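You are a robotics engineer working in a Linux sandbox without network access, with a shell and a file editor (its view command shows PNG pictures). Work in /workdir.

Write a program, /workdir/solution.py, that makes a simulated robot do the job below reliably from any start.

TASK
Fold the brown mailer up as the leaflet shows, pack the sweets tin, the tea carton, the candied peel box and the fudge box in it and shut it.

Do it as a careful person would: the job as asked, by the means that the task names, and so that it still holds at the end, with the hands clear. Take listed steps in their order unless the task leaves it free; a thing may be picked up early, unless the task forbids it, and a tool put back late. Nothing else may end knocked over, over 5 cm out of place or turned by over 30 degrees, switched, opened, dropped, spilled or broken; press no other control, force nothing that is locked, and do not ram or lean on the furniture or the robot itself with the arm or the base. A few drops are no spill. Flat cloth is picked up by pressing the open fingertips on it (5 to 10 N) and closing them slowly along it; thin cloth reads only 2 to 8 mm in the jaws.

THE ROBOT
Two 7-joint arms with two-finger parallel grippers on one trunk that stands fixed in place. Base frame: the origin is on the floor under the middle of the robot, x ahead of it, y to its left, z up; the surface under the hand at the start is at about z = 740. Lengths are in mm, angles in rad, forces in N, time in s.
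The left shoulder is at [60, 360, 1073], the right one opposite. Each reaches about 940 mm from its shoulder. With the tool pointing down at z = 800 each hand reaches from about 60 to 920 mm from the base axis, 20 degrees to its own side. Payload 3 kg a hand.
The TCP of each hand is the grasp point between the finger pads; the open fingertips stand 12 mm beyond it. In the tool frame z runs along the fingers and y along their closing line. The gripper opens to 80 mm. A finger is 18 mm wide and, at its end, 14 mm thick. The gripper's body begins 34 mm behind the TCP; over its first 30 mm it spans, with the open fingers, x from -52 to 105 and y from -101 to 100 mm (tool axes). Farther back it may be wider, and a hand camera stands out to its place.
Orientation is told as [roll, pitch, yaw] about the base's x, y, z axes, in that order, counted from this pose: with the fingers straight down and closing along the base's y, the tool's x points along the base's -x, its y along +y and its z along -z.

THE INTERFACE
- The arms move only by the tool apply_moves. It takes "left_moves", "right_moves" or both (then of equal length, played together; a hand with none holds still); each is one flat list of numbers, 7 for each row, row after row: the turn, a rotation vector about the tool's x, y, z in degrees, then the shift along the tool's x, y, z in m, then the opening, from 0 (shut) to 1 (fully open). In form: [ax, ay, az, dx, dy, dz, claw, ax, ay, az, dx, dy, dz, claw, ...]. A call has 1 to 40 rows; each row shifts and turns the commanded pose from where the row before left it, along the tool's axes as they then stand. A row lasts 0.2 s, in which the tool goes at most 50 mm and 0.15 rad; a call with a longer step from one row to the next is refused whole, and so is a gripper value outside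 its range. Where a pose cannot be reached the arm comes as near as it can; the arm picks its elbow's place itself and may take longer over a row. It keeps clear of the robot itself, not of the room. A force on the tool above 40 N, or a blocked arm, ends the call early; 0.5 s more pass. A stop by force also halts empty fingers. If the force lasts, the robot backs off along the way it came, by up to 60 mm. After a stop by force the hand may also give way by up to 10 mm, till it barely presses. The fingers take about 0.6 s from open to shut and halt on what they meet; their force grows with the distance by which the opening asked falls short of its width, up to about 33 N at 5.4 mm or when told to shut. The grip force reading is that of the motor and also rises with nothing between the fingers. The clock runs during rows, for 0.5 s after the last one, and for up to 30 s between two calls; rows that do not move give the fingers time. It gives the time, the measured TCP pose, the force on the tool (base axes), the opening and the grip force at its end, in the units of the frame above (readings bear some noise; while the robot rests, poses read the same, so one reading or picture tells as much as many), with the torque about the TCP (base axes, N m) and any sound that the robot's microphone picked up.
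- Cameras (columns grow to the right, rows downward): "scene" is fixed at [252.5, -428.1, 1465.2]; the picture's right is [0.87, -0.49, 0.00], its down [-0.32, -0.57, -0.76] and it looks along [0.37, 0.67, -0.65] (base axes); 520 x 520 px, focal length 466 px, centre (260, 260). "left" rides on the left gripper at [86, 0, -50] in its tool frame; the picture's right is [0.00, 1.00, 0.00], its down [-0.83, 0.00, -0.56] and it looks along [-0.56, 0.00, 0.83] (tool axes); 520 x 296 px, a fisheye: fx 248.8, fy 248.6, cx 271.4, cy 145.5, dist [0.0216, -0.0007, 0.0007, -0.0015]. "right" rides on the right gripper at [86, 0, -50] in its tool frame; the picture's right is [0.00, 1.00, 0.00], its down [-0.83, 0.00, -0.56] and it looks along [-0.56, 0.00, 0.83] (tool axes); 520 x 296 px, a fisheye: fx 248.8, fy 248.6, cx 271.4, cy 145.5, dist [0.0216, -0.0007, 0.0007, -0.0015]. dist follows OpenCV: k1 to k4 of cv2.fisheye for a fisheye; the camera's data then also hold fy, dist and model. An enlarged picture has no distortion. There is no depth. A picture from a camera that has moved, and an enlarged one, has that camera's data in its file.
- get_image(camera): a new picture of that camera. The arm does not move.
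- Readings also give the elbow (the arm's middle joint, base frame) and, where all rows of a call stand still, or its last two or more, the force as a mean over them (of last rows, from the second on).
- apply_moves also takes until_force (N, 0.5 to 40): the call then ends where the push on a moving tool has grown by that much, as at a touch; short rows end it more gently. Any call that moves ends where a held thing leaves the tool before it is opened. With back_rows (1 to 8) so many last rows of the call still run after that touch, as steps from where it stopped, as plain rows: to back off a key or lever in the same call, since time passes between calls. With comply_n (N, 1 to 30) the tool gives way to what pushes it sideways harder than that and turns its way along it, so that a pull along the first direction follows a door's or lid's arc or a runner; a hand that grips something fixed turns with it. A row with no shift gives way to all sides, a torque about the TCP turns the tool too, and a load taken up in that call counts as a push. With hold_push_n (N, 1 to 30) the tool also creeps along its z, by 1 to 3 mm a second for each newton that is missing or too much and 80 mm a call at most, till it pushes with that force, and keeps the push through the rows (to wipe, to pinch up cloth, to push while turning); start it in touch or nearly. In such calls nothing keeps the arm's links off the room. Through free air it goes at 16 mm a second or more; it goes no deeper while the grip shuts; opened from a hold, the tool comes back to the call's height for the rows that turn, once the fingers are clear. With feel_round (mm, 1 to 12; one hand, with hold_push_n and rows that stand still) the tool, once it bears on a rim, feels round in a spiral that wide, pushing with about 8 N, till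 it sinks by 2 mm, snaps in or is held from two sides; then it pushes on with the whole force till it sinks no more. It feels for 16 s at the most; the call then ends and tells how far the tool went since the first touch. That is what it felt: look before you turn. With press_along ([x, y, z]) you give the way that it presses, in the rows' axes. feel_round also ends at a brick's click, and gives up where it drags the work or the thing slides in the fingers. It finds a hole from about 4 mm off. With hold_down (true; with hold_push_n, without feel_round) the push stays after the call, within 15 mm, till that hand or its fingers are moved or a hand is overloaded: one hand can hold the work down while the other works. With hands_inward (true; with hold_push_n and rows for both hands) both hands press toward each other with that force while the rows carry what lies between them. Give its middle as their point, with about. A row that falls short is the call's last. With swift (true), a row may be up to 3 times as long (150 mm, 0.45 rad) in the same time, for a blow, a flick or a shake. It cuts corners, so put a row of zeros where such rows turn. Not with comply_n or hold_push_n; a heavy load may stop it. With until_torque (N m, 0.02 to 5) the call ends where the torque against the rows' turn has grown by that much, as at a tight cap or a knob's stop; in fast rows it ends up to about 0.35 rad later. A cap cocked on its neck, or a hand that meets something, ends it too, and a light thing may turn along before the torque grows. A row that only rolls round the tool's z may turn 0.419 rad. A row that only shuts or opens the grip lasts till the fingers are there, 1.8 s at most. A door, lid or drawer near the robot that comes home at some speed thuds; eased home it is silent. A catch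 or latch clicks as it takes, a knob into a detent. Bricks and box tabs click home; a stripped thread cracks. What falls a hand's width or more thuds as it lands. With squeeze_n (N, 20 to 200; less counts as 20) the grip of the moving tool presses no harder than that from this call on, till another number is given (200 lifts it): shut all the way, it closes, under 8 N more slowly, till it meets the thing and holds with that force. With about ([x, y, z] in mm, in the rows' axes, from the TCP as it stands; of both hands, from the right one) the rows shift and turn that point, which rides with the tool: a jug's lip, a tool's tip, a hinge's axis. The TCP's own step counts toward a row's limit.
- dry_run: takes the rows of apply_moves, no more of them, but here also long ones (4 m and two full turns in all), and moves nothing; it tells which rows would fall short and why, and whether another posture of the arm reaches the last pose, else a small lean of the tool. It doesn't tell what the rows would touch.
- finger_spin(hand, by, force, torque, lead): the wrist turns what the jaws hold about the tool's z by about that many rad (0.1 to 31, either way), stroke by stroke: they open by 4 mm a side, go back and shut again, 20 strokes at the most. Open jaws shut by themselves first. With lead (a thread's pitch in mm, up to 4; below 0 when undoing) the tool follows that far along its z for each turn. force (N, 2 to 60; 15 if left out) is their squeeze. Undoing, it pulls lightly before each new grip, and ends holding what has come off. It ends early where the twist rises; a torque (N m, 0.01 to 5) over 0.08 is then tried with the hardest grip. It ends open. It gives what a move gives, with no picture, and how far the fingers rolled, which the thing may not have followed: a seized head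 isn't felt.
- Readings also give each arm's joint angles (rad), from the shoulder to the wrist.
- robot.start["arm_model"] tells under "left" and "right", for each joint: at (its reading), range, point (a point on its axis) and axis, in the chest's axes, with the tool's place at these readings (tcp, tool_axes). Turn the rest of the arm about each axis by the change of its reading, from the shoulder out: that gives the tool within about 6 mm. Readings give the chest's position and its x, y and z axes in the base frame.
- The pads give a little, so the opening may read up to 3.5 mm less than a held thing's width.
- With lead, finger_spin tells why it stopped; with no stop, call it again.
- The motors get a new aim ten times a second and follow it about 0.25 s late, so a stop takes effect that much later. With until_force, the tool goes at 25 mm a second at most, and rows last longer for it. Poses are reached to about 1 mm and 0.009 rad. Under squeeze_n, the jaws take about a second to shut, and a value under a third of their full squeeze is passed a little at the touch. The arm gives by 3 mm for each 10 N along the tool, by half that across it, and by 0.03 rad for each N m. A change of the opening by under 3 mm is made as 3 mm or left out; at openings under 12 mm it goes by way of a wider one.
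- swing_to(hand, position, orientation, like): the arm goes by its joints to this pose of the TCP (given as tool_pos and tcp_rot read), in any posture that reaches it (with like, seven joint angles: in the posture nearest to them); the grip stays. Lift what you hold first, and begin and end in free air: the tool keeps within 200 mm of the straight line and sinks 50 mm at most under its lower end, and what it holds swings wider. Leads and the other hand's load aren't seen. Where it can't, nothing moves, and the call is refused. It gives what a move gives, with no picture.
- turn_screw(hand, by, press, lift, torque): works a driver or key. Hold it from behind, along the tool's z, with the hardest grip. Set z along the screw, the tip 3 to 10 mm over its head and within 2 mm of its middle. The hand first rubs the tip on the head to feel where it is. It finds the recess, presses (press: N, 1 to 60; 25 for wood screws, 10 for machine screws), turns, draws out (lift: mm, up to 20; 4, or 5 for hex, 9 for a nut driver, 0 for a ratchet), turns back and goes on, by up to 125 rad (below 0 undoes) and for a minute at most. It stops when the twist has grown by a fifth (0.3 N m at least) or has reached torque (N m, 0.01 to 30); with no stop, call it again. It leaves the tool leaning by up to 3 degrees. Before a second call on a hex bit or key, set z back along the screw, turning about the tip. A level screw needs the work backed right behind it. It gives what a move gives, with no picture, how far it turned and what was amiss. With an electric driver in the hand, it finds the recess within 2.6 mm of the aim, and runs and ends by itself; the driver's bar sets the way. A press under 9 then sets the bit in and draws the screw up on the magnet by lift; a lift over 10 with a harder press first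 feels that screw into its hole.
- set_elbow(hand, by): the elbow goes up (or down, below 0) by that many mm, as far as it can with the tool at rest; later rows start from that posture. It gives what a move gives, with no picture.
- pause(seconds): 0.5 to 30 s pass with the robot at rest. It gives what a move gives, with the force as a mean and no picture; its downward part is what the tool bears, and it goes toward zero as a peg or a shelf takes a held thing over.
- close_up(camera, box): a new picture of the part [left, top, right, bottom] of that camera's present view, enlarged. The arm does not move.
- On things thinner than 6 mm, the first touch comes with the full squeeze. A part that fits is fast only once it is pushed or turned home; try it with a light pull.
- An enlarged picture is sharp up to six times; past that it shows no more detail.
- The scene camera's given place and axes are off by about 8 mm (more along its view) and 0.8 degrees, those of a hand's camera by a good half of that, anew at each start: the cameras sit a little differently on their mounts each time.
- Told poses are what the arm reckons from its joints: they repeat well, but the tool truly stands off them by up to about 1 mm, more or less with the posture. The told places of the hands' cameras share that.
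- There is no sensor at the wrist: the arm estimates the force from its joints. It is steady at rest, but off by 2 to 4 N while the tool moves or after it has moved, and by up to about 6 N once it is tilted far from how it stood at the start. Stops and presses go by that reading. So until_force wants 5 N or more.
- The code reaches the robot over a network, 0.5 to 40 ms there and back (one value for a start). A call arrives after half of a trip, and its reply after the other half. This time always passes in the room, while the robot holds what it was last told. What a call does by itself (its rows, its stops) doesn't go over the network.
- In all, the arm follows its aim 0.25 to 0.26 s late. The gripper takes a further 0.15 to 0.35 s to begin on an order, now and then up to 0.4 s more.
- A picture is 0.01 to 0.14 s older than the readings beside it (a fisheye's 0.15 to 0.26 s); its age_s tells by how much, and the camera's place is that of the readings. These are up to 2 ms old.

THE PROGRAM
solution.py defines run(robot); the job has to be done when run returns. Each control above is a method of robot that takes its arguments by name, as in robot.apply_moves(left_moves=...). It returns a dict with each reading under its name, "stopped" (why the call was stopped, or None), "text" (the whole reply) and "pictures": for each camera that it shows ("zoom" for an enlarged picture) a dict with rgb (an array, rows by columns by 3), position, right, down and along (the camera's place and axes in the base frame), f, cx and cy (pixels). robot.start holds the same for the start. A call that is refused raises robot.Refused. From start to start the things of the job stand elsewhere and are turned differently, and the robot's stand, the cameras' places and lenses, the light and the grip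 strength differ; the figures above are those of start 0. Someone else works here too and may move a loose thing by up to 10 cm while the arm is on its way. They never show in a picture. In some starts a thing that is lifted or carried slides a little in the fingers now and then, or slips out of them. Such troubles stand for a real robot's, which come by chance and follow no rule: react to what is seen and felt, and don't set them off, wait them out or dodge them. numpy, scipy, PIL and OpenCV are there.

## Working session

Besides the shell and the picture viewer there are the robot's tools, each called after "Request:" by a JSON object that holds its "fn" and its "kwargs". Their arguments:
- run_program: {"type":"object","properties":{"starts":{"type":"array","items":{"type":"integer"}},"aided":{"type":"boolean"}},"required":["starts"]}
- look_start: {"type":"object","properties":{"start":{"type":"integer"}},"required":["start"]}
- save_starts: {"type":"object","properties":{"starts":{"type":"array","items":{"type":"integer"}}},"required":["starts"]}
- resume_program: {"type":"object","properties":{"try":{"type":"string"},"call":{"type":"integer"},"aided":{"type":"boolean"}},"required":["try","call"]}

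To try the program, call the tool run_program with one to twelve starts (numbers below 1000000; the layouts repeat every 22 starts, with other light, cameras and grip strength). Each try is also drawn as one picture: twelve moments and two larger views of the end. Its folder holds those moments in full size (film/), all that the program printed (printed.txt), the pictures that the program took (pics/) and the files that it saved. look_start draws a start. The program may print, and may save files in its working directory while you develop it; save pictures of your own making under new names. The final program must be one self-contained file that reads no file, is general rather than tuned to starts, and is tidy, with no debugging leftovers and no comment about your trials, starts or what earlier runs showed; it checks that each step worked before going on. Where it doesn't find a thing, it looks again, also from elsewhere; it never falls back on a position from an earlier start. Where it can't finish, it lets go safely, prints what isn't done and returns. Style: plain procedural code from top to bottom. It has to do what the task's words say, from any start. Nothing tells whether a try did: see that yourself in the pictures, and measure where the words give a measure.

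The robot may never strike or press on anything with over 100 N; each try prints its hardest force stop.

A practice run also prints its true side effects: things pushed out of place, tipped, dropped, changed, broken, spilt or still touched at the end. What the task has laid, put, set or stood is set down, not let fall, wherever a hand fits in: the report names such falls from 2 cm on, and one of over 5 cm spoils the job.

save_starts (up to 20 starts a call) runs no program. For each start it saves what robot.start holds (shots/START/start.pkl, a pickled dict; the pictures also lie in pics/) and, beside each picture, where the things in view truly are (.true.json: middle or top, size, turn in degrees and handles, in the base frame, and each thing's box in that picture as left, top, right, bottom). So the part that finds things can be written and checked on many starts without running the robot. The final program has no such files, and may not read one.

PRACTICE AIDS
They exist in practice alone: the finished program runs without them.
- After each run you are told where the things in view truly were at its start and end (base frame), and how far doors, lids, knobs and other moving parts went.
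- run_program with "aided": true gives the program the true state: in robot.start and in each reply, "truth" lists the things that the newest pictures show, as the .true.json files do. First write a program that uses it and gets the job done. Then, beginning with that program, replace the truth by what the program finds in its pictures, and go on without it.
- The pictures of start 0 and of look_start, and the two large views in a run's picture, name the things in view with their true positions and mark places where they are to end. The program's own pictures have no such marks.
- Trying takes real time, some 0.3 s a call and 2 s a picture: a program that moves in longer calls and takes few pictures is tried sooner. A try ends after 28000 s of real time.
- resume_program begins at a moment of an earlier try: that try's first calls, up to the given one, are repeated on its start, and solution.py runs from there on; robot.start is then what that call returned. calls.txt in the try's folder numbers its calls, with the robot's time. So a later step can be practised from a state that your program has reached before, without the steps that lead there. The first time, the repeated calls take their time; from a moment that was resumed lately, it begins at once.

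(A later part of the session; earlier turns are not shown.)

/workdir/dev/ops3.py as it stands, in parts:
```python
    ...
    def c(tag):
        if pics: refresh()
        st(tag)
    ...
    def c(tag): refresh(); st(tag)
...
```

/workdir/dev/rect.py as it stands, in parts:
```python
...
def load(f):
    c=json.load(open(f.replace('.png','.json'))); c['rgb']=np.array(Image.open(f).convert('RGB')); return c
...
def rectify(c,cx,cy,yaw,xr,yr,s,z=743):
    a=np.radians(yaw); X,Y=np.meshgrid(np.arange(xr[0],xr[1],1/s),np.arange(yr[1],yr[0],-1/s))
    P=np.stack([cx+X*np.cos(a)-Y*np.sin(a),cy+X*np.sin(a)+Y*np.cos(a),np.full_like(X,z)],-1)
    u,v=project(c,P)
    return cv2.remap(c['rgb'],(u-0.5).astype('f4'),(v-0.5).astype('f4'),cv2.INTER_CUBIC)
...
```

Request:
{"fn": "resume_program", "kwargs": {"try": "069_start4", "call": 373, "aided": true}}

```text
start 4: the program ran to its end; ended at 528 s after 21 calls; force stops 0; side effects: none; picture: runs/071_start4/film.png
truly, at the start (base frame, mm): brown mailer middle [512.0, 138.0, 741.0], turned -94.0 degrees; sweets tin middle [727.0, 327.0, 750.0], turned 27.0 degrees; brown mailer inside top [516.0, 138.0, 743.0], turned -94.0 degrees; tea carton middle [656.0, 502.0, 750.0], turned -172.0 degrees; candied peel box middle [506.0, 443.0, 749.0], turned -76.0 degrees; fudge box middle [786.0, 435.0, 750.0], turned 158.0 degrees; brown mailer right outer wall middle [504.0, 13.0, 741.0], turned to -0.0 degrees (shut 90.0, open 0.0); brown mailer right wall top middle [502.0, -21.0, 741.0], turned to 0.0 degrees (shut 90.0, open 0.0); brown mailer right inner wall middle [500.0, -56.0, 741.0], turned to 0.0 degrees (shut 90.0, open 0.0); brown mailer right back ear middle [594.0, 16.0, 741.0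], turned to 0.0 degrees (shut 90.0, open 0.0); brown mailer right front ear middle [416.0, 28.0, 741.0], turned to -0.0 degrees (shut 90.0, open 0.0); brown mailer back wall middle [603.0, 132.0, 741.0], turned to -0.0 degrees (shut 90.0, open 0.0); holder side middle [521.0, -185.0, 766.0], turned -90.0 degrees; holder side middle [567.0, -185.0, 766.0], turned -90.0 degrees; holder side middle [475.0, -185.0, 766.0], turned -90.0 degrees; brown mailer right lid wing middle [685.0, 22.0, 741.0], turned to 0.0 degrees (shut 90.0, open 0.0)
truly, at the end (base frame, mm): brown mailer middle [487.0, 128.0, 741.0], turned -91.0 degrees; sweets tin middle [492.0, 161.0, 753.0], turned 179.0 degrees; tea carton middle [646.0, 503.0, 750.0], turned -173.0 degrees; brown mailer lid middle [488.0, 128.0, 803.0], turned to 90.1 degrees (shut 90.0, open 0.0); brown mailer tuck flap middle [431.0, 129.0, 774.0], turned to 89.6 degrees (shut 90.0, open 0.0); brown mailer front wall middle [428.0, 129.0, 773.0], turned to 89.1 degrees (shut 90.0, open 0.0); brown mailer left wall top middle [489.0, 218.0, 805.0], turned to 79.6 degrees (shut 90.0, open 0.0); brown mailer right wall top middle [486.0, 38.0, 805.0], turned to 80.2 degrees (shut 90.0, open 0.0); brown mailer left lid wing middle [489.0, 208.0, 780.0], turned to 93.2 degrees (shut 90.0, open 0.0); brown mailer right lid wing middle [486.0, 48.0, 780.0], turned to 94.9 degrees (shut 90.0, open 0.0); brown mailer left inner wall middle [489.0, 214.0, 775.0], turned to 99.6 degrees (shut 90.0, open 0.0); brown mailer right inner wall middle [486.0, 41.0, 775.0], turned to 99.0 degrees (shut 90.0, open 0.0); brown mailer left outer wall middle [489.0, 221.0, 773.0], turned to 89.7 degrees (shut 90.0, open 0.0); brown mailer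 right outer wall middle [485.0, 34.0, 773.0], turned to 89.6 degrees (shut 90.0, open 0.0); brown mailer back wall middle [546.0, 127.0, 773.0], turned to 91.2 degrees (shut 90.0, open 0.0); holder side middle [475.0, -185.0, 766.0], turned -90.0 degrees
truly, parts that move: brown mailer right outer wall turns from 90 (shut) to 0 (open) degrees: -0 at the start, -0 to 89.6 on the way, 89.6 at the end; brown mailer right wall top turns from 90 (shut) to 0 (open) degrees: 0 at the start, 0 to 80.2 on the way, 80.2 at the end; brown mailer right inner wall turns from 90 (shut) to 0 (open) degrees: 0 at the start, 0 to 99.1 on the way, 99 at the end; brown mailer right back ear turns from 90 (shut) to 0 (open) degrees: 0 at the start, 0 to 0 on the way, 0 at the end; brown mailer right front ear turns from 90 (shut) to 0 (open) degrees: -0 at the start, -0 to -0 on the way, -0 at the end; brown mailer back wall turns from 90 (shut) to 0 (open) degrees: -0 at the start, -0 to 91.2 on the way, 91.2 at the end; brown mailer right lid wing turns from 90 (shut) to 0 (open) degrees: 0 at the start, 0 to 95 on the way, 94.9 at the end; brown mailer tuck flap turns from 90 (shut) to 0 (open) degrees: 112.5 at the start, 89.6 to 113.6 on the way, 89.6 at the end
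  swing left cost 0.1 cpu 0.1 t 2.0 dq 0.08 err [ 0.2  0.1 -0.5] 
[stop] t=509.5 |l [-69.4  75.5  35.4] F[1 1 0] o0.0/19 |r [ -0.1 -13.2 126.7] F[-1  1  2] o39.7/3 tf=112 l=38 bw=91 low=90 lwt=80 llw=93 rlw=95 fw=90 rwt=80 riw=99 row=90 M[0. 0. 1.] -92/0
[c3] t=511.0 |l [-69.7  75.7  35.3] F[ 1  2 -1] o0.0/19 |r [ -0.2 -26.4  98.7] F[-1 -1  2] o39.7/3 tf=113 l=58 bw=91 fw=90 low=90 lwt=80 llw=93 rlw=95 rwt=80 riw=99 row=90 M[-0.  1.  1.] -92/0
[c4] t=512.9 |l [-69.7  75.5  35.2] F[1 1 0] o0.0/19 |r [  0.4 -30.2  84.4] F[ 0 -3  4] o40.0/2 tf=114 l=69 fw=90 bw=91 low=90 lwt=80 llw=93 rlw=95 rwt=80 riw=99 row=90 M[1. 1. 2.] -92/0
[c5] t=515.0 |l [-69.6  75.7  35.3] F[1 1 0] o0.0/19 |r [  0.4 -72.9  64.9] F[-2  2  3] o80.0/0 tf=90 fw=89 l=90 bw=91 llw=93 liw=100 low=90 lwt=80 rlw=95 rwt=80 riw=99 M[ -0.4 -18.    1. ] -91/0
[free] t=517.9 |l [-130.5  109.7  150.1] F[0 0 0] o0.0/19 |r [  0.3 -73.4 163.2] F[-1  1 -1] o80.0/0 l=90 tf=90 fw=89 lwt=80 rwt=80 llw=93 rlw=95 liw=100 riw=99 low=90 row=90 M[ -0.4 -18.    1. ] -91/0
[done] t=528.4 |l [-130.4  109.8  149.9] F[-1  0  0] o0.0/19 |r [  0.2 -73.5 163.2] F[-1  0 -1] o80.0/0 l=90 tf=90 fw=89 lwt=80 rwt=80 llw=93 rlw=95 liw=100 riw=99 low=90 row=90 M[ -0.4 -18.    1. ] -91/0
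```

```bash
cd /workdir; cat dev/top2.py; python3 - <<'EOF'
from PIL import Image
import glob
W=Image.new('RGB',(5*380,4*380))
for i in range(20):
    f=glob.glob(f'shots/{i}/pics/*scene.png')[0]
    W.paste(Image.open(f).resize((380,380),Image.LANCZOS),(380*(i%5),380*(i//5)))
W.save('pics/a.png')
EOF
ls shots/0/pics
```

```text
import sys,pickle; sys.path.insert(0,'dev')
from rect import *
ims=[]
for i in range(20):
    s=pickle.load(open(f'shots/{i}/start.pkl','rb'))
    c=s['pictures']['scene']
    xr=(-600,700); yr=(150,1050); sc=0.36
    im=rectify(c,0,0,-90,xr,yr,sc,740)
    for x in range(200,1150,100):
        for y in range(-700,700,100): cv2.circle(im,(int((-y-xr[0])*sc),int((yr[1]-x)*sc)),2 if (x==500 and y==0) else 1,(255,255,0),-1)
    cv2.putText(im,str(i),(5,20),0,0.7,(0,255,0),2)
    ims.append(im)
Image.fromarray(np.vstack([np.hstack(ims[i:i+4]) for i in range(0,20,4)])).save('pics/a.png')
000_left.json
000_left.png
000_left.true.json
000_right.json
000_right.png
000_right.true.json
000_scene.json
000_scene.png
000_scene.true.json
```

View /workdir/pics/a.png

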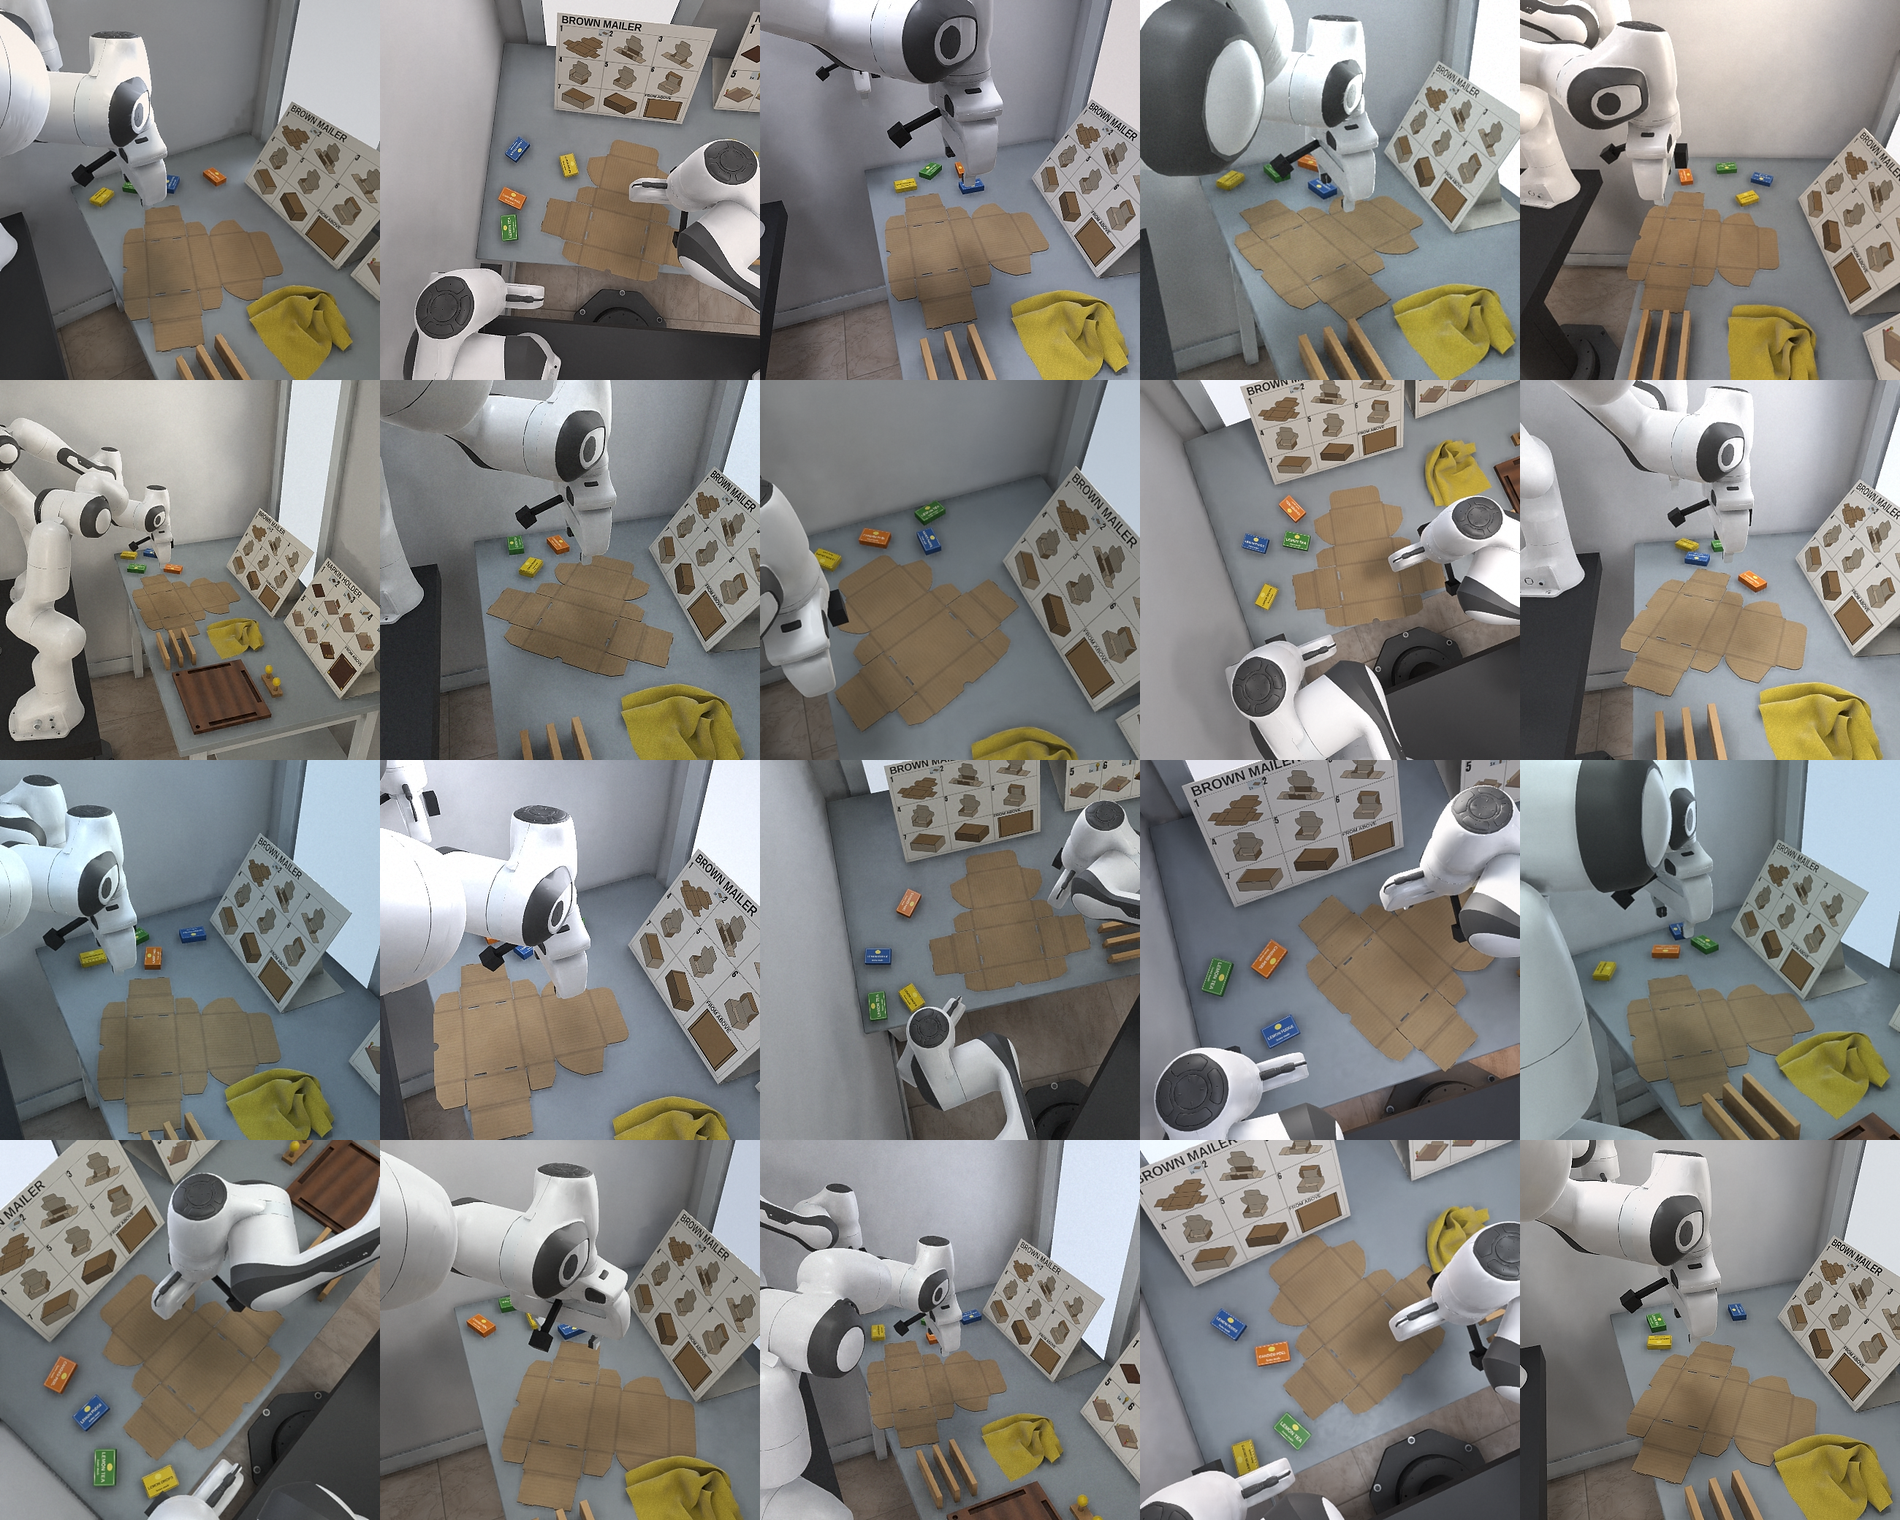

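```bash
cd /workdir; python3 dev/top2.py; python3 - <<'EOF'
import pickle,numpy as np,glob,json
for i in range(20):
    s=pickle.load(open(f'shots/{i}/start.pkl','rb')); c=s['pictures']['scene']
    z=[t['centre'][2] for f in glob.glob(f'shots/{i}/pics/*.true.json') for t in json.load(open(f)) if t['name']=='brown mailer']
    print(i,np.round(c['position']),round(c['f']),c['rgb'].shape,s['left_tool_pos'],s['right_tool_pos'],np.round(s['right_tcp_rot'],2),z[:1],s['chest position'])
print({k:(v if k!='rgb' else v.shape) for k,v in s['pictures']['left'].items()})
EOF
```

```text
Traceback (most recent call last):
  File "<stdin>", line 4, in <module>
TypeError: string indices must be integers, not 'str'
```

View /workdir/pics/a.png

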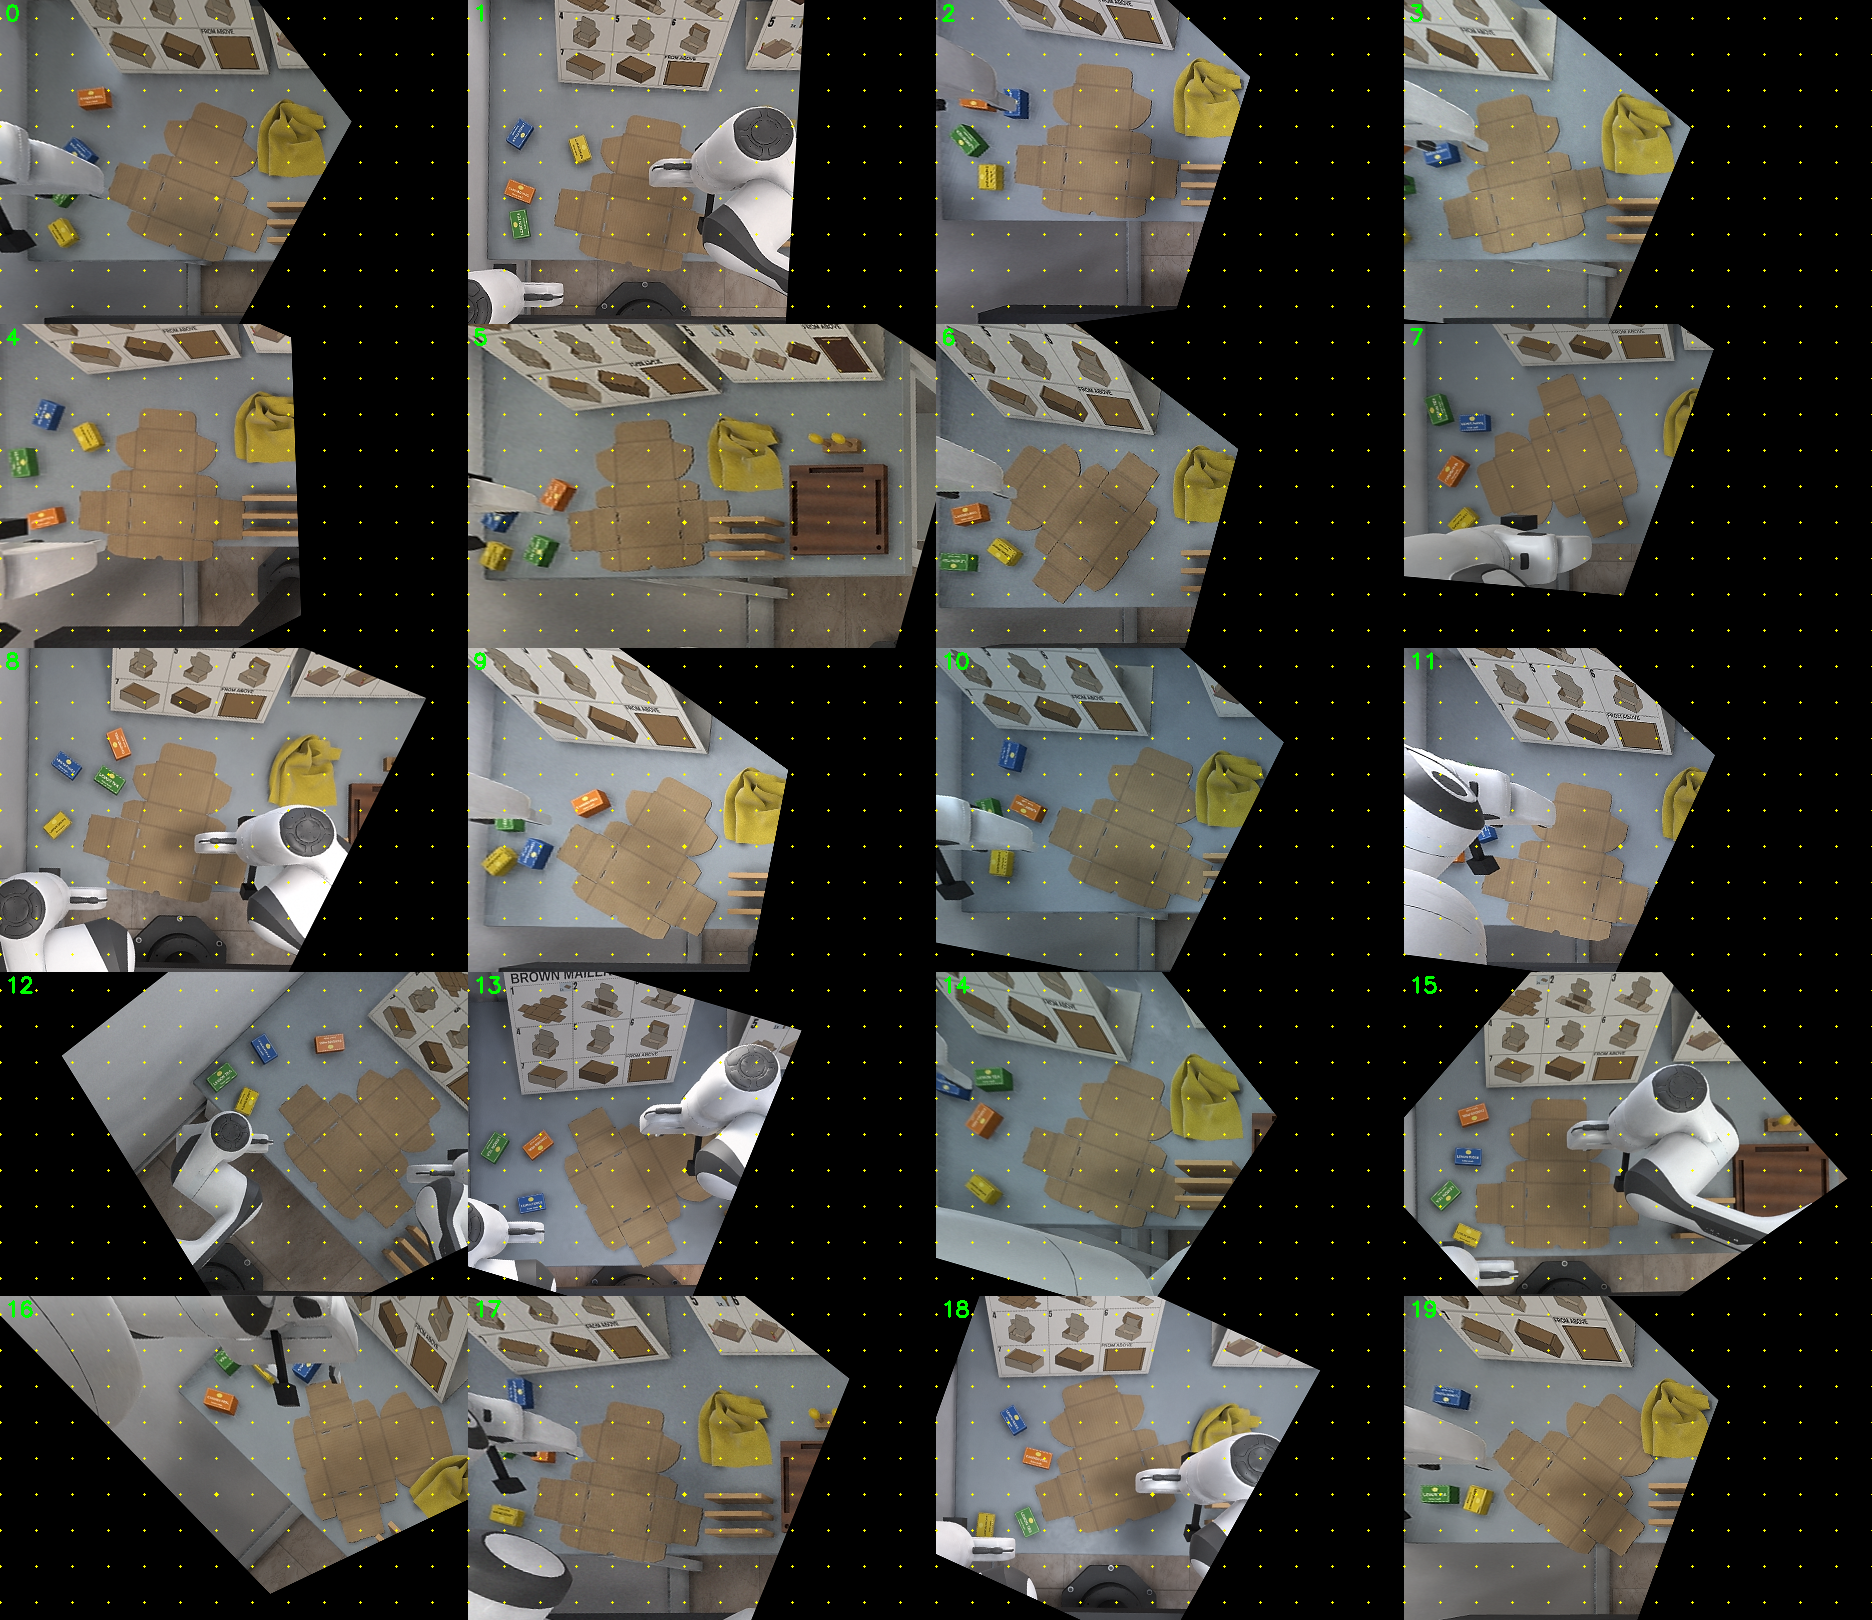

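```bash
cd /workdir; python3 - <<'EOF'
import pickle,numpy as np,glob,json
from PIL import Image
rows=[]
for i in range(20):
    s=pickle.load(open(f'shots/{i}/start.pkl','rb')); c=s['pictures']['scene']
    print(i,np.round(c['position']),round(c['f']),c['rgb'].shape,s['left_tool_pos'],s['right_tool_pos'],np.round(s['right_tcp_rot'],2),s['chest position'])
    if i in(0,4,5,7,12,14): rows.append(np.hstack([s['pictures'][h]['rgb'] for h in('left','right')]))
print({k:(v if k!='rgb' else v.shape) for k,v in s['pictures']['left'].items()})
print({k:(v if k!='rgb' else v.shape) for k,v in s['pictures']['scene'].items()})
Image.fromarray(np.hstack([np.vstack(rows[:3]),np.vstack(rows[3:])])).save('pics/a.png')
print(open('shots/4/pics/000_scene.true.json').read()[:600])
EOF
grep -E "lowered|free|behind|th20" runs/05[789]_start4/printed.txt | cut -c1-220
```

```text
0 [ 252. -428. 1465.] 466 (520, 520, 3) [339.5, 445.7, 1069.0] [406.2, 59.5, 1051.9] [ 0.  0. -0.] [-0.2, -0.0, 1073.0]
1 [ 331.  267. 1758.] 460 (520, 520, 3) [267.1, 405.7, 1065.3] [483.1, 48.7, 1040.6] [ 0.01 -0.   -0.  ] [0.1, 0.0, 1073.1]
2 [ 433. -428. 1356.] 448 (520, 520, 3) [464.8, 486.7, 1045.2] [582.6, 6.3, 1077.3] [0. 0. 0.] [-0.1, -0.1, 1073.0]
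3 [ 181. -598. 1474.] 714 (520, 520, 3) [423.9, 447.8, 1050.6] [478.7, 79.5, 1008.2] [0. 0. 0.] [-0.2, -0.0, 1073.0]
4 [ 637. -473. 1437.] 426 (520, 520, 3) [349.8, 436.9, 1066.9] [523.8, 9.1, 1062.6] [0. 0. 0.] [-0.0, -0.0, 1073.2]
5 [  120. -1572.  1961.] 714 (520, 520, 3) [381.5, 479.4, 999.6] [478.9, 73.8, 985.0] [0. 0. 0.] [-0.0, 0.1, 1072.7]
6 [ 310. -433. 1385.] 492 (520, 520, 3) [310.7, 466.2, 1083.1] [476.6, 91.9, 1019.9] [ 0.  0. -0.] [0.1, 0.0, 1073.2]
7 [ 575. -309. 1603.] 574 (520, 520, 3) [384.0, 407.7, 1007.0] [485.3, 15.9, 1071.1] [ 0. -0.  0.] [-0.1, -0.0, 1073.1]
8 [ 425.  292. 1764.] 467 (520, 520, 3) [378.1, 412.2, 1043.0] [483.5, 38.5, 978.1] [0. 0. 0.] [-0.1, 0.0, 1073.1]
9 [ 341. -524. 1325.] 467 (520, 520, 3) [410.8, 424.3, 994.1] [479.4, 73.8, 979.5] [0. 0. 0.] [0.1, -0.0, 1072.9]
10 [ 206. -692. 1696.] 714 (520, 520, 3) [402.3, 389.4, 992.0] [407.4, 47.6, 1065.7] [0. 0. 0.] [-0.1, 0.1, 1073.2]
11 [ 312. -399. 1534.] 587 (520, 520, 3) [350.5, 436.5, 1081.4] [481.4, 60.8, 998.9] [0. 0. 0.] [-0.1, -0.0, 1073.2]
12 [ 462.   84. 2097.] 681 (520, 520, 3) [556.3, 19.3, 978.9] [494.1, -471.3, 1019.9] [-0.  0.  0.] [-0.1, 0.0, 1072.9]
13 [ 290.  349. 1770.] 651 (520, 520, 3) [308.8, 478.6, 1023.7] [524.2, 84.3, 980.9] [0. 0. 0.] [-0.1, 0.2, 1073.1]
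14 [  16. -688. 1491.] 714 (520, 520, 3) [359.1, 375.6, 1059.4] [408.7, 37.1, 1076.4] [0. 0. 0.] [-0.1, -0.1, 1072.9]
15 [ 304.  346. 1748.] 598 (520, 520, 3) [265.9, 406.1, 1082.0] [515.7, 88.3, 984.7] [0. 0. 0.] [-0.1, 0.0, 1073.1]
16 [  94. -608. 1531.] 561 (520, 520, 3) [657.4, 130.8, 992.6] [544.5, -384.0, 1043.8] [0. 0. 0.] [0.0, 0.0, 1073.2]
17 [ 127. -951. 1868.] 714 (520, 520, 3) [361.4, 414.3, 1019.2] [485.1, 15.1, 1028.6] [0. 0. 0.] [-0.1, -0.0, 1073.1]
18 [ 414.  260. 1754.] 609 (520, 520, 3) [361.6, 431.0, 1081.3] [485.0, 11.0, 1041.9] [0. 0. 0.] [-0.1, -0.0, 1073.0]
19 [ 323. -473. 1399.] 501 (520, 520, 3) [406.6, 474.1, 1082.1] [481.2, 57.5, 1022.3] [0. 0. 0.] [-0.1, -0.1, 1073.0]
{'position': array([ 320.2,  472.3, 1132.9]), 'right': array([-1.1e-03,  1.0e+00, -3.0e-04]), 'down': array([0.8269, 0.001 , 0.5625]), 'along': array([ 5.625e-01,  3.000e-04, -8.269e-01]), 'f': 248.8, 'cx': 271.4, 'cy': 145.5, 'fy': 248.6, 'dist': array([ 0.0216, -0.0007,  0.0007, -0.0015]), 'model': 'fisheye', 'age_s': 0.192, 'rgb': (296, 520, 3)}
{'position': array([ 323.1, -473. , 1398.7]), 'right': array([ 0.9379, -0.347 ,  0.    ]), 'down': array([-0.2002, -0.5411, -0.8168]), 'along': array([ 0.2834,  0.7661, -0.5769]), 'f': 500.9, 'cx': 260.0, 'cy': 260.0, 'age_s': 0.016, 'rgb': (520, 520, 3)}
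{"time_s": 0.0, "things": [{"name": "brown mailer", "centre": [512.0, 138.0, 741.0], "size": [186.0, 118.0, 3.0], "yaw": -94.0, "tilt": 0, "foot_top_z": [740.0, 743.0], "box": [178, 297, 249, 367]}, {"name": "sweets tin", "centre": [727.0, 327.0, 750.0], "size": [70.0, 46.0, 20.0], "yaw": 27.0, "tilt": 0, "foot_top_z": [740.0, 760.0], "box": [295, 260, 327, 283]}, {"name": "brown mailer inside", "top": [516.0, 138.0, 743.0], "size": [142.0, 91.0], "yaw": -94.0}, {"name": "tea carton", "centre": [656.0, 502.0, 750.0], "size": [76.0, 46.0, 20.0], "yaw": -172.0, "tilt": 0, "foot_top_z": [740.0, 7
runs/059_start4/printed.txt:[free] t=222.3 |l [-147.5   -8.   196.2] F[0 1 0] o29.8/0 |r [113.5  57.2 134.7] F[ 0  0 -2] o49.9/0 lfe=82 fw=80 liw=67 low=51 lwt=28 tf=0 lbe=75 rfe=81 rlw=1 bw=1 M[-102.2  -93.8   58. ] -14
```

View /workdir/pics/a.png

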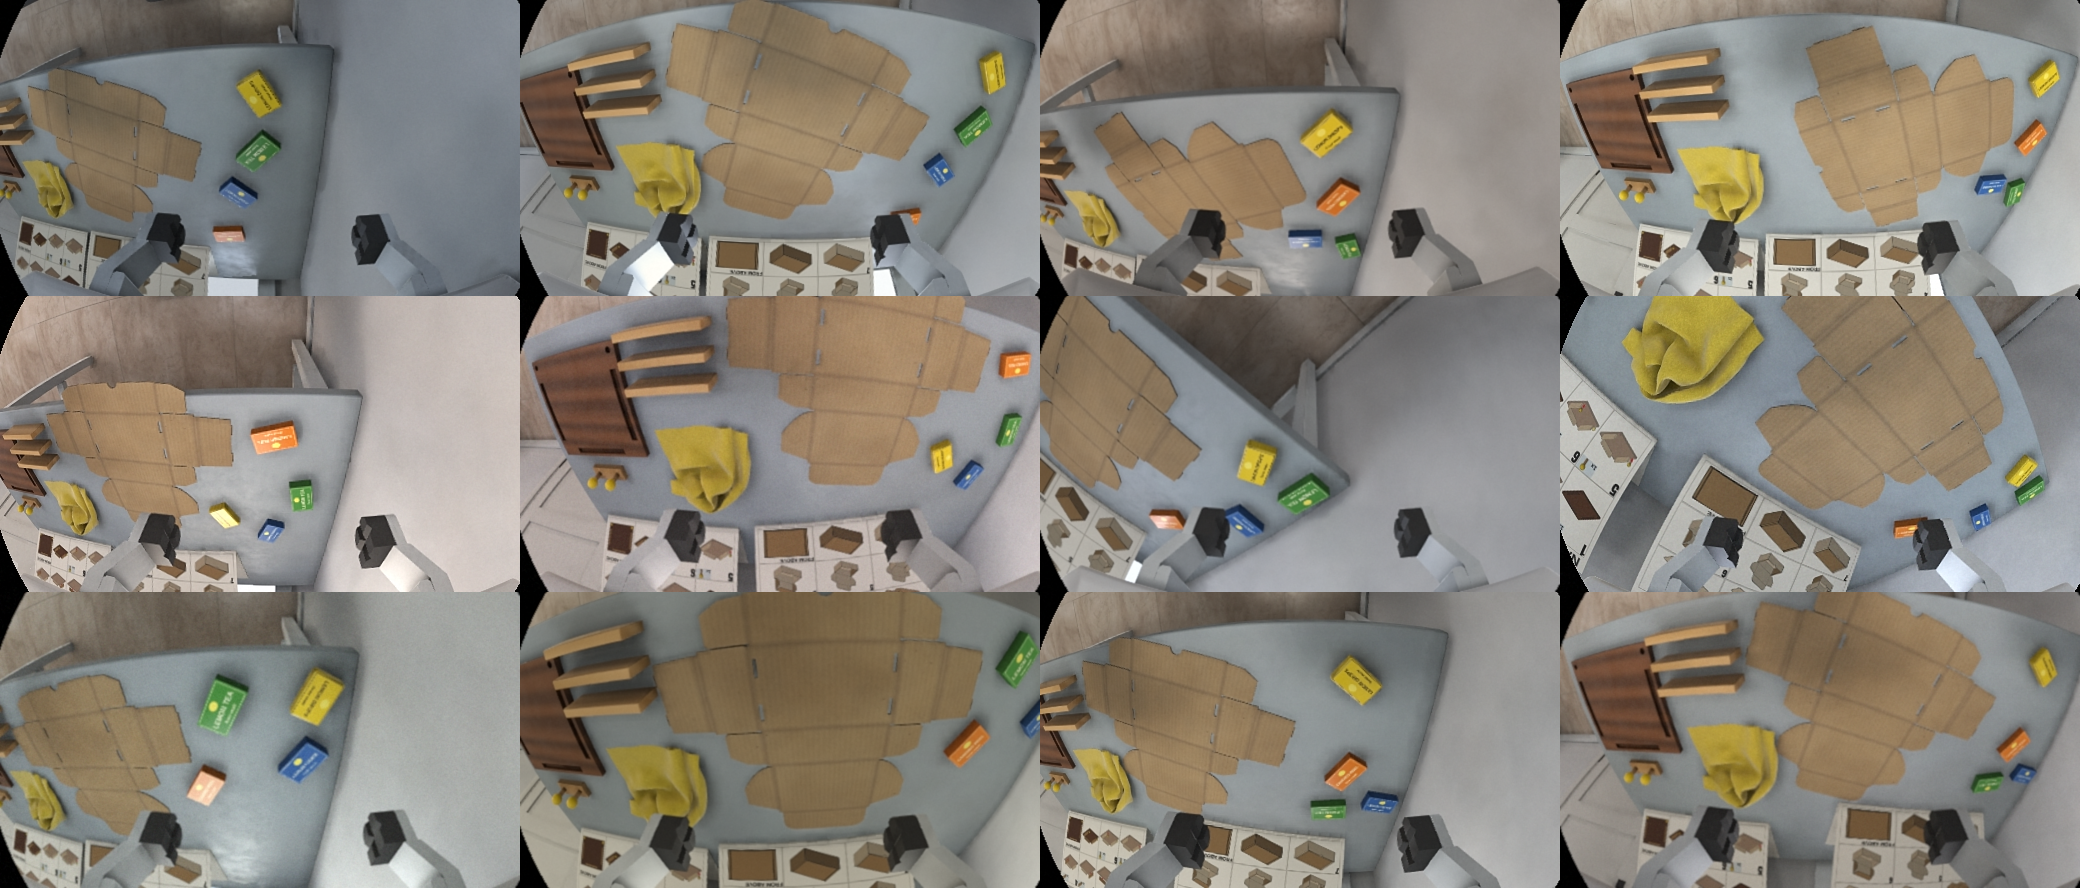

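```bash
cd /workdir; cat > dev/col.py <<'EOF'
import sys,pickle,json,glob; sys.path.insert(0,'dev')
from rect import *
np.set_printoptions(precision=2,suppress=True,linewidth=200)
def things(i):
    return {t['name']:t for f in glob.glob(f'shots/{i}/pics/*.true.json') for t in json.load(open(f))['things']}
def uv(rgb):
    L=np.log(rgb.astype('f4')+8); return np.stack([L[...,0]-L[...,1],L[...,2]-L[...,1]],-1)
if __name__=='__main__':
  for i in range(20):
    s=pickle.load(open(f'shots/{i}/start.pkl','rb')); T=things(i); m=T['brown mailer']
    out=f'{i:2d} z{m["centre"][2]:.0f}'
    for k in('left','right','scene'):
        c=s['pictures'][k]; U=uv(c['rgb'])
        g=U[(np.abs(U).max(-1)<0.25)&(c['rgb'].min(-1)>50)]; g0=np.median(g,0)
        card=np.median(uv(rectify(c,*m['centre'][:2],m['yaw'],(-80,80),(0,180),0.5)).reshape(-1,2),0)
        tab=np.median(uv(rectify(c,*m['centre'][:2],m['yaw'],(-200,-160),(80,170),0.5)).reshape(-1,2),0)
        out+=f' | g{g0} card{card-g0} tab{tab-g0}'
    print(out)
  for n in('sweets tin','tea carton','candied peel box','fudge box'):
    R=[]
    for i in range(20):
        s=pickle.load(open(f'shots/{i}/start.pkl','rb')); t=things(i)[n]; c=s['pictures']['left']
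        im=rectify(c,*t['centre'][:2],t['yaw'],(-30,30),(-18,18),1,760); R.append(np.r_[np.median(uv(im).reshape(-1,2),0),np.median(im.reshape(-1,3),0)])
    print(n,np.percentile(R,[10,50,90],axis=0))
EOF
python3 dev/col.py
```

```text
 0 z741 | g[-0.05  0.04] card[ 0.19 -0.27] tab[-0.02  0.01] | g[-0.02  0.  ] card[ 0.17 -0.25] tab[-0.02  0.03] | g[-0.01  0.01] card[ 0.18 -0.26] tab[-0.03  0.02]
 1 z741 | g[-0.02  0.03] card[ 0.16 -0.26] tab[-0.03  0.01] | g[-0.04  0.03] card[ 0.16 -0.25] tab[-0.01 -0.05] | g[0.02 0.01] card[ 0.17 -0.26] tab[-0.03  0.01]
 2 z741 | g[-0.01  0.05] card[ 0.15 -0.25] tab[-0.05  0.03] | g[0.   0.03] card[ 0.14 -0.22] tab[-0.06  0.06] | g[0.01 0.05] card[ 0.15 -0.25] tab[-0.06  0.04]
 3 z741 | g[-0.04  0.02] card[ 0.16 -0.26] tab[-0.06  0.04] | g[-0.01  0.01] card[ 0.16 -0.26] tab[-0.06  0.04] | g[-0.04  0.01] card[ 0.15 -0.25] tab[-0.08  0.05]
 4 z741 | g[ 0.04 -0.03] card[ 0.15 -0.24] tab[-0.04  0.03] | g[0.04 0.  ] card[ 0.15 -0.25] tab[-0.05  0.02] | g[ 0.04 -0.03] card[ 0.16 -0.25] tab[-0.05  0.03]
 5 z741 | g[-0.02 -0.02] card[ 0.16 -0.25] tab[-0.04  0.03] | g[-0.03 -0.04] card[ 0.19 -0.28] tab[-0.01  0.02] | g[ 0.01 -0.04] card[ 0.16 -0.26] tab[-0.04  0.03]
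 6 z741 | g[-0.04  0.03] card[ 0.17 -0.25] tab[ 0.06 -0.38] | g[0.   0.01] card[ 0.16 -0.24] tab[-0.01 -0.1 ] | g[-0.02  0.01] card[ 0.17 -0.26] tab[-0.05  0.02]
 7 z741 | g[ 0.04 -0.03] card[ 0.15 -0.25] tab[-0.04  0.03] | g[-0.02 -0.01] card[ 0.17 -0.26] tab[-0.03  0.02] | g[-0.02  0.01] card[ 0.17 -0.26] tab[-0.  0.]
 8 z741 | g[-0.01  0.02] card[ 0.16 -0.26] tab[-0.18 -0.2 ] | g[0.01 0.01] card[ 0.17 -0.26] tab[-0.16 -0.15] | g[0.01 0.01] card[ 0.16 -0.26] tab[-0.05  0.01]
 9 z741 | g[-0.01  0.02] card[ 0.15 -0.26] tab[ 0.18 -0.26] | g[-0.02  0.01] card[ 0.16 -0.26] tab[ 0.23 -0.24] | g[0.   0.02] card[ 0.15 -0.26] tab[ 0.17 -0.08]
10 z741 | g[-0.01  0.01] card[ 0.15 -0.24] tab[-0.04  0.03] | g[0.   0.01] card[ 0.15 -0.24] tab[-0.04  0.03] | g[-0.1   0.06] card[ 0.16 -0.25] tab[-0.05  0.03]
11 z741 | g[0.03 0.04] card[ 0.17 -0.26] tab[-0.05  0.03] | g[-0.03  0.07] card[ 0.17 -0.25] tab[-0.05  0.03] | g[-0.01  0.04] card[ 0.16 -0.24] tab[-0.06  0.04]
12 z741 | g[-0.01  0.02] card[ 0.16 -0.25] tab[-0.04  0.04] | g[-0.01  0.01] card[ 0.15 -0.23] tab[-0.07  0.06] | g[-0.02  0.02] card[ 0.17 -0.25] tab[-0.05  0.04]
13 z741 | g[-0.01  0.04] card[ 0.18 -0.27] tab[-0.05  0.02] | g[0.02 0.01] card[ 0.16 -0.24] tab[-0.06  0.04] | g[-0.01  0.05] card[ 0.18 -0.28] tab[-0.05  0.01]
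14 z741 | g[ 0.   -0.01] card[ 0.17 -0.28] tab[-0.04  0.02] | g[ 0.01 -0.01] card[ 0.17 -0.27] tab[-0.03  0.02] | g[-0.08  0.03] card[ 0.17 -0.26] tab[-0.05  0.03]
15 z741 | g[ 0.03 -0.01] card[ 0.16 -0.25] tab[-0.05  0.03] | g[-0.02  0.  ] card[ 0.17 -0.25] tab[-0.04  0.03] | g[-0.01  0.  ] card[ 0.15 -0.23] tab[-0.05  0.04]
16 z741 | g[0.02 0.  ] card[-0.02  0.  ] tab[-0.03  0.02] | g[0.01 0.  ] card[ 0.16 -0.26] tab[-0.04  0.02] | g[0. 0.] card[ 0.17 -0.26] tab[-0.04  0.02]
17 z741 | g[-0.09  0.08] card[ 0.17 -0.27] tab[-0.03  0.02] | g[-0.01  0.01] card[ 0.17 -0.25] tab[-0.02  0.03] | g[-0.01  0.02] card[ 0.17 -0.26] tab[-0.02  0.01]
18 z741 | g[0.02 0.  ] card[ 0.13 -0.24] tab[ 0.32 -0.36] | g[-0.07  0.06] card[ 0.13 -0.23] tab[ 0.33 -0.5 ] | g[0.   0.04] card[ 0.15 -0.25] tab[ 0.2  -0.22]
19 z741 | g[ 0.   -0.01] card[ 0.15 -0.25] tab[-0.04  0.03] | g[-0.04  0.01] card[ 0.17 -0.27] tab[-0.03  0.01] | g[ 0.01 -0.  ] card[ 0.15 -0.26] tab[-0.05  0.03]
sweets tin [[  0.06  -1.3  164.9  145.8   38.8 ]
 [  0.11  -1.09 206.   178.5   49.  ]
 [  0.16  -0.51 233.2  207.5  115.  ]]
tea carton [[ -0.45  -0.61  74.   118.9   68.9 ]
 [ -0.4   -0.55  95.   141.5   79.  ]
 [ -0.26  -0.41 112.   167.2   99.4 ]]
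candied peel box [[  0.15  -0.67 186.5  119.6   61.7 ]
 [  0.37  -0.44 205.   155.5  108.  ]
 [  0.44  -0.1  249.5  210.7  177.1 ]]
fudge box [[ -0.34   0.19  69.2   99.9  139.4 ]
 [ -0.25   0.31  82.5  113.5  163.  ]
 [ -0.1    0.37 156.   172.7  205.55]]
```

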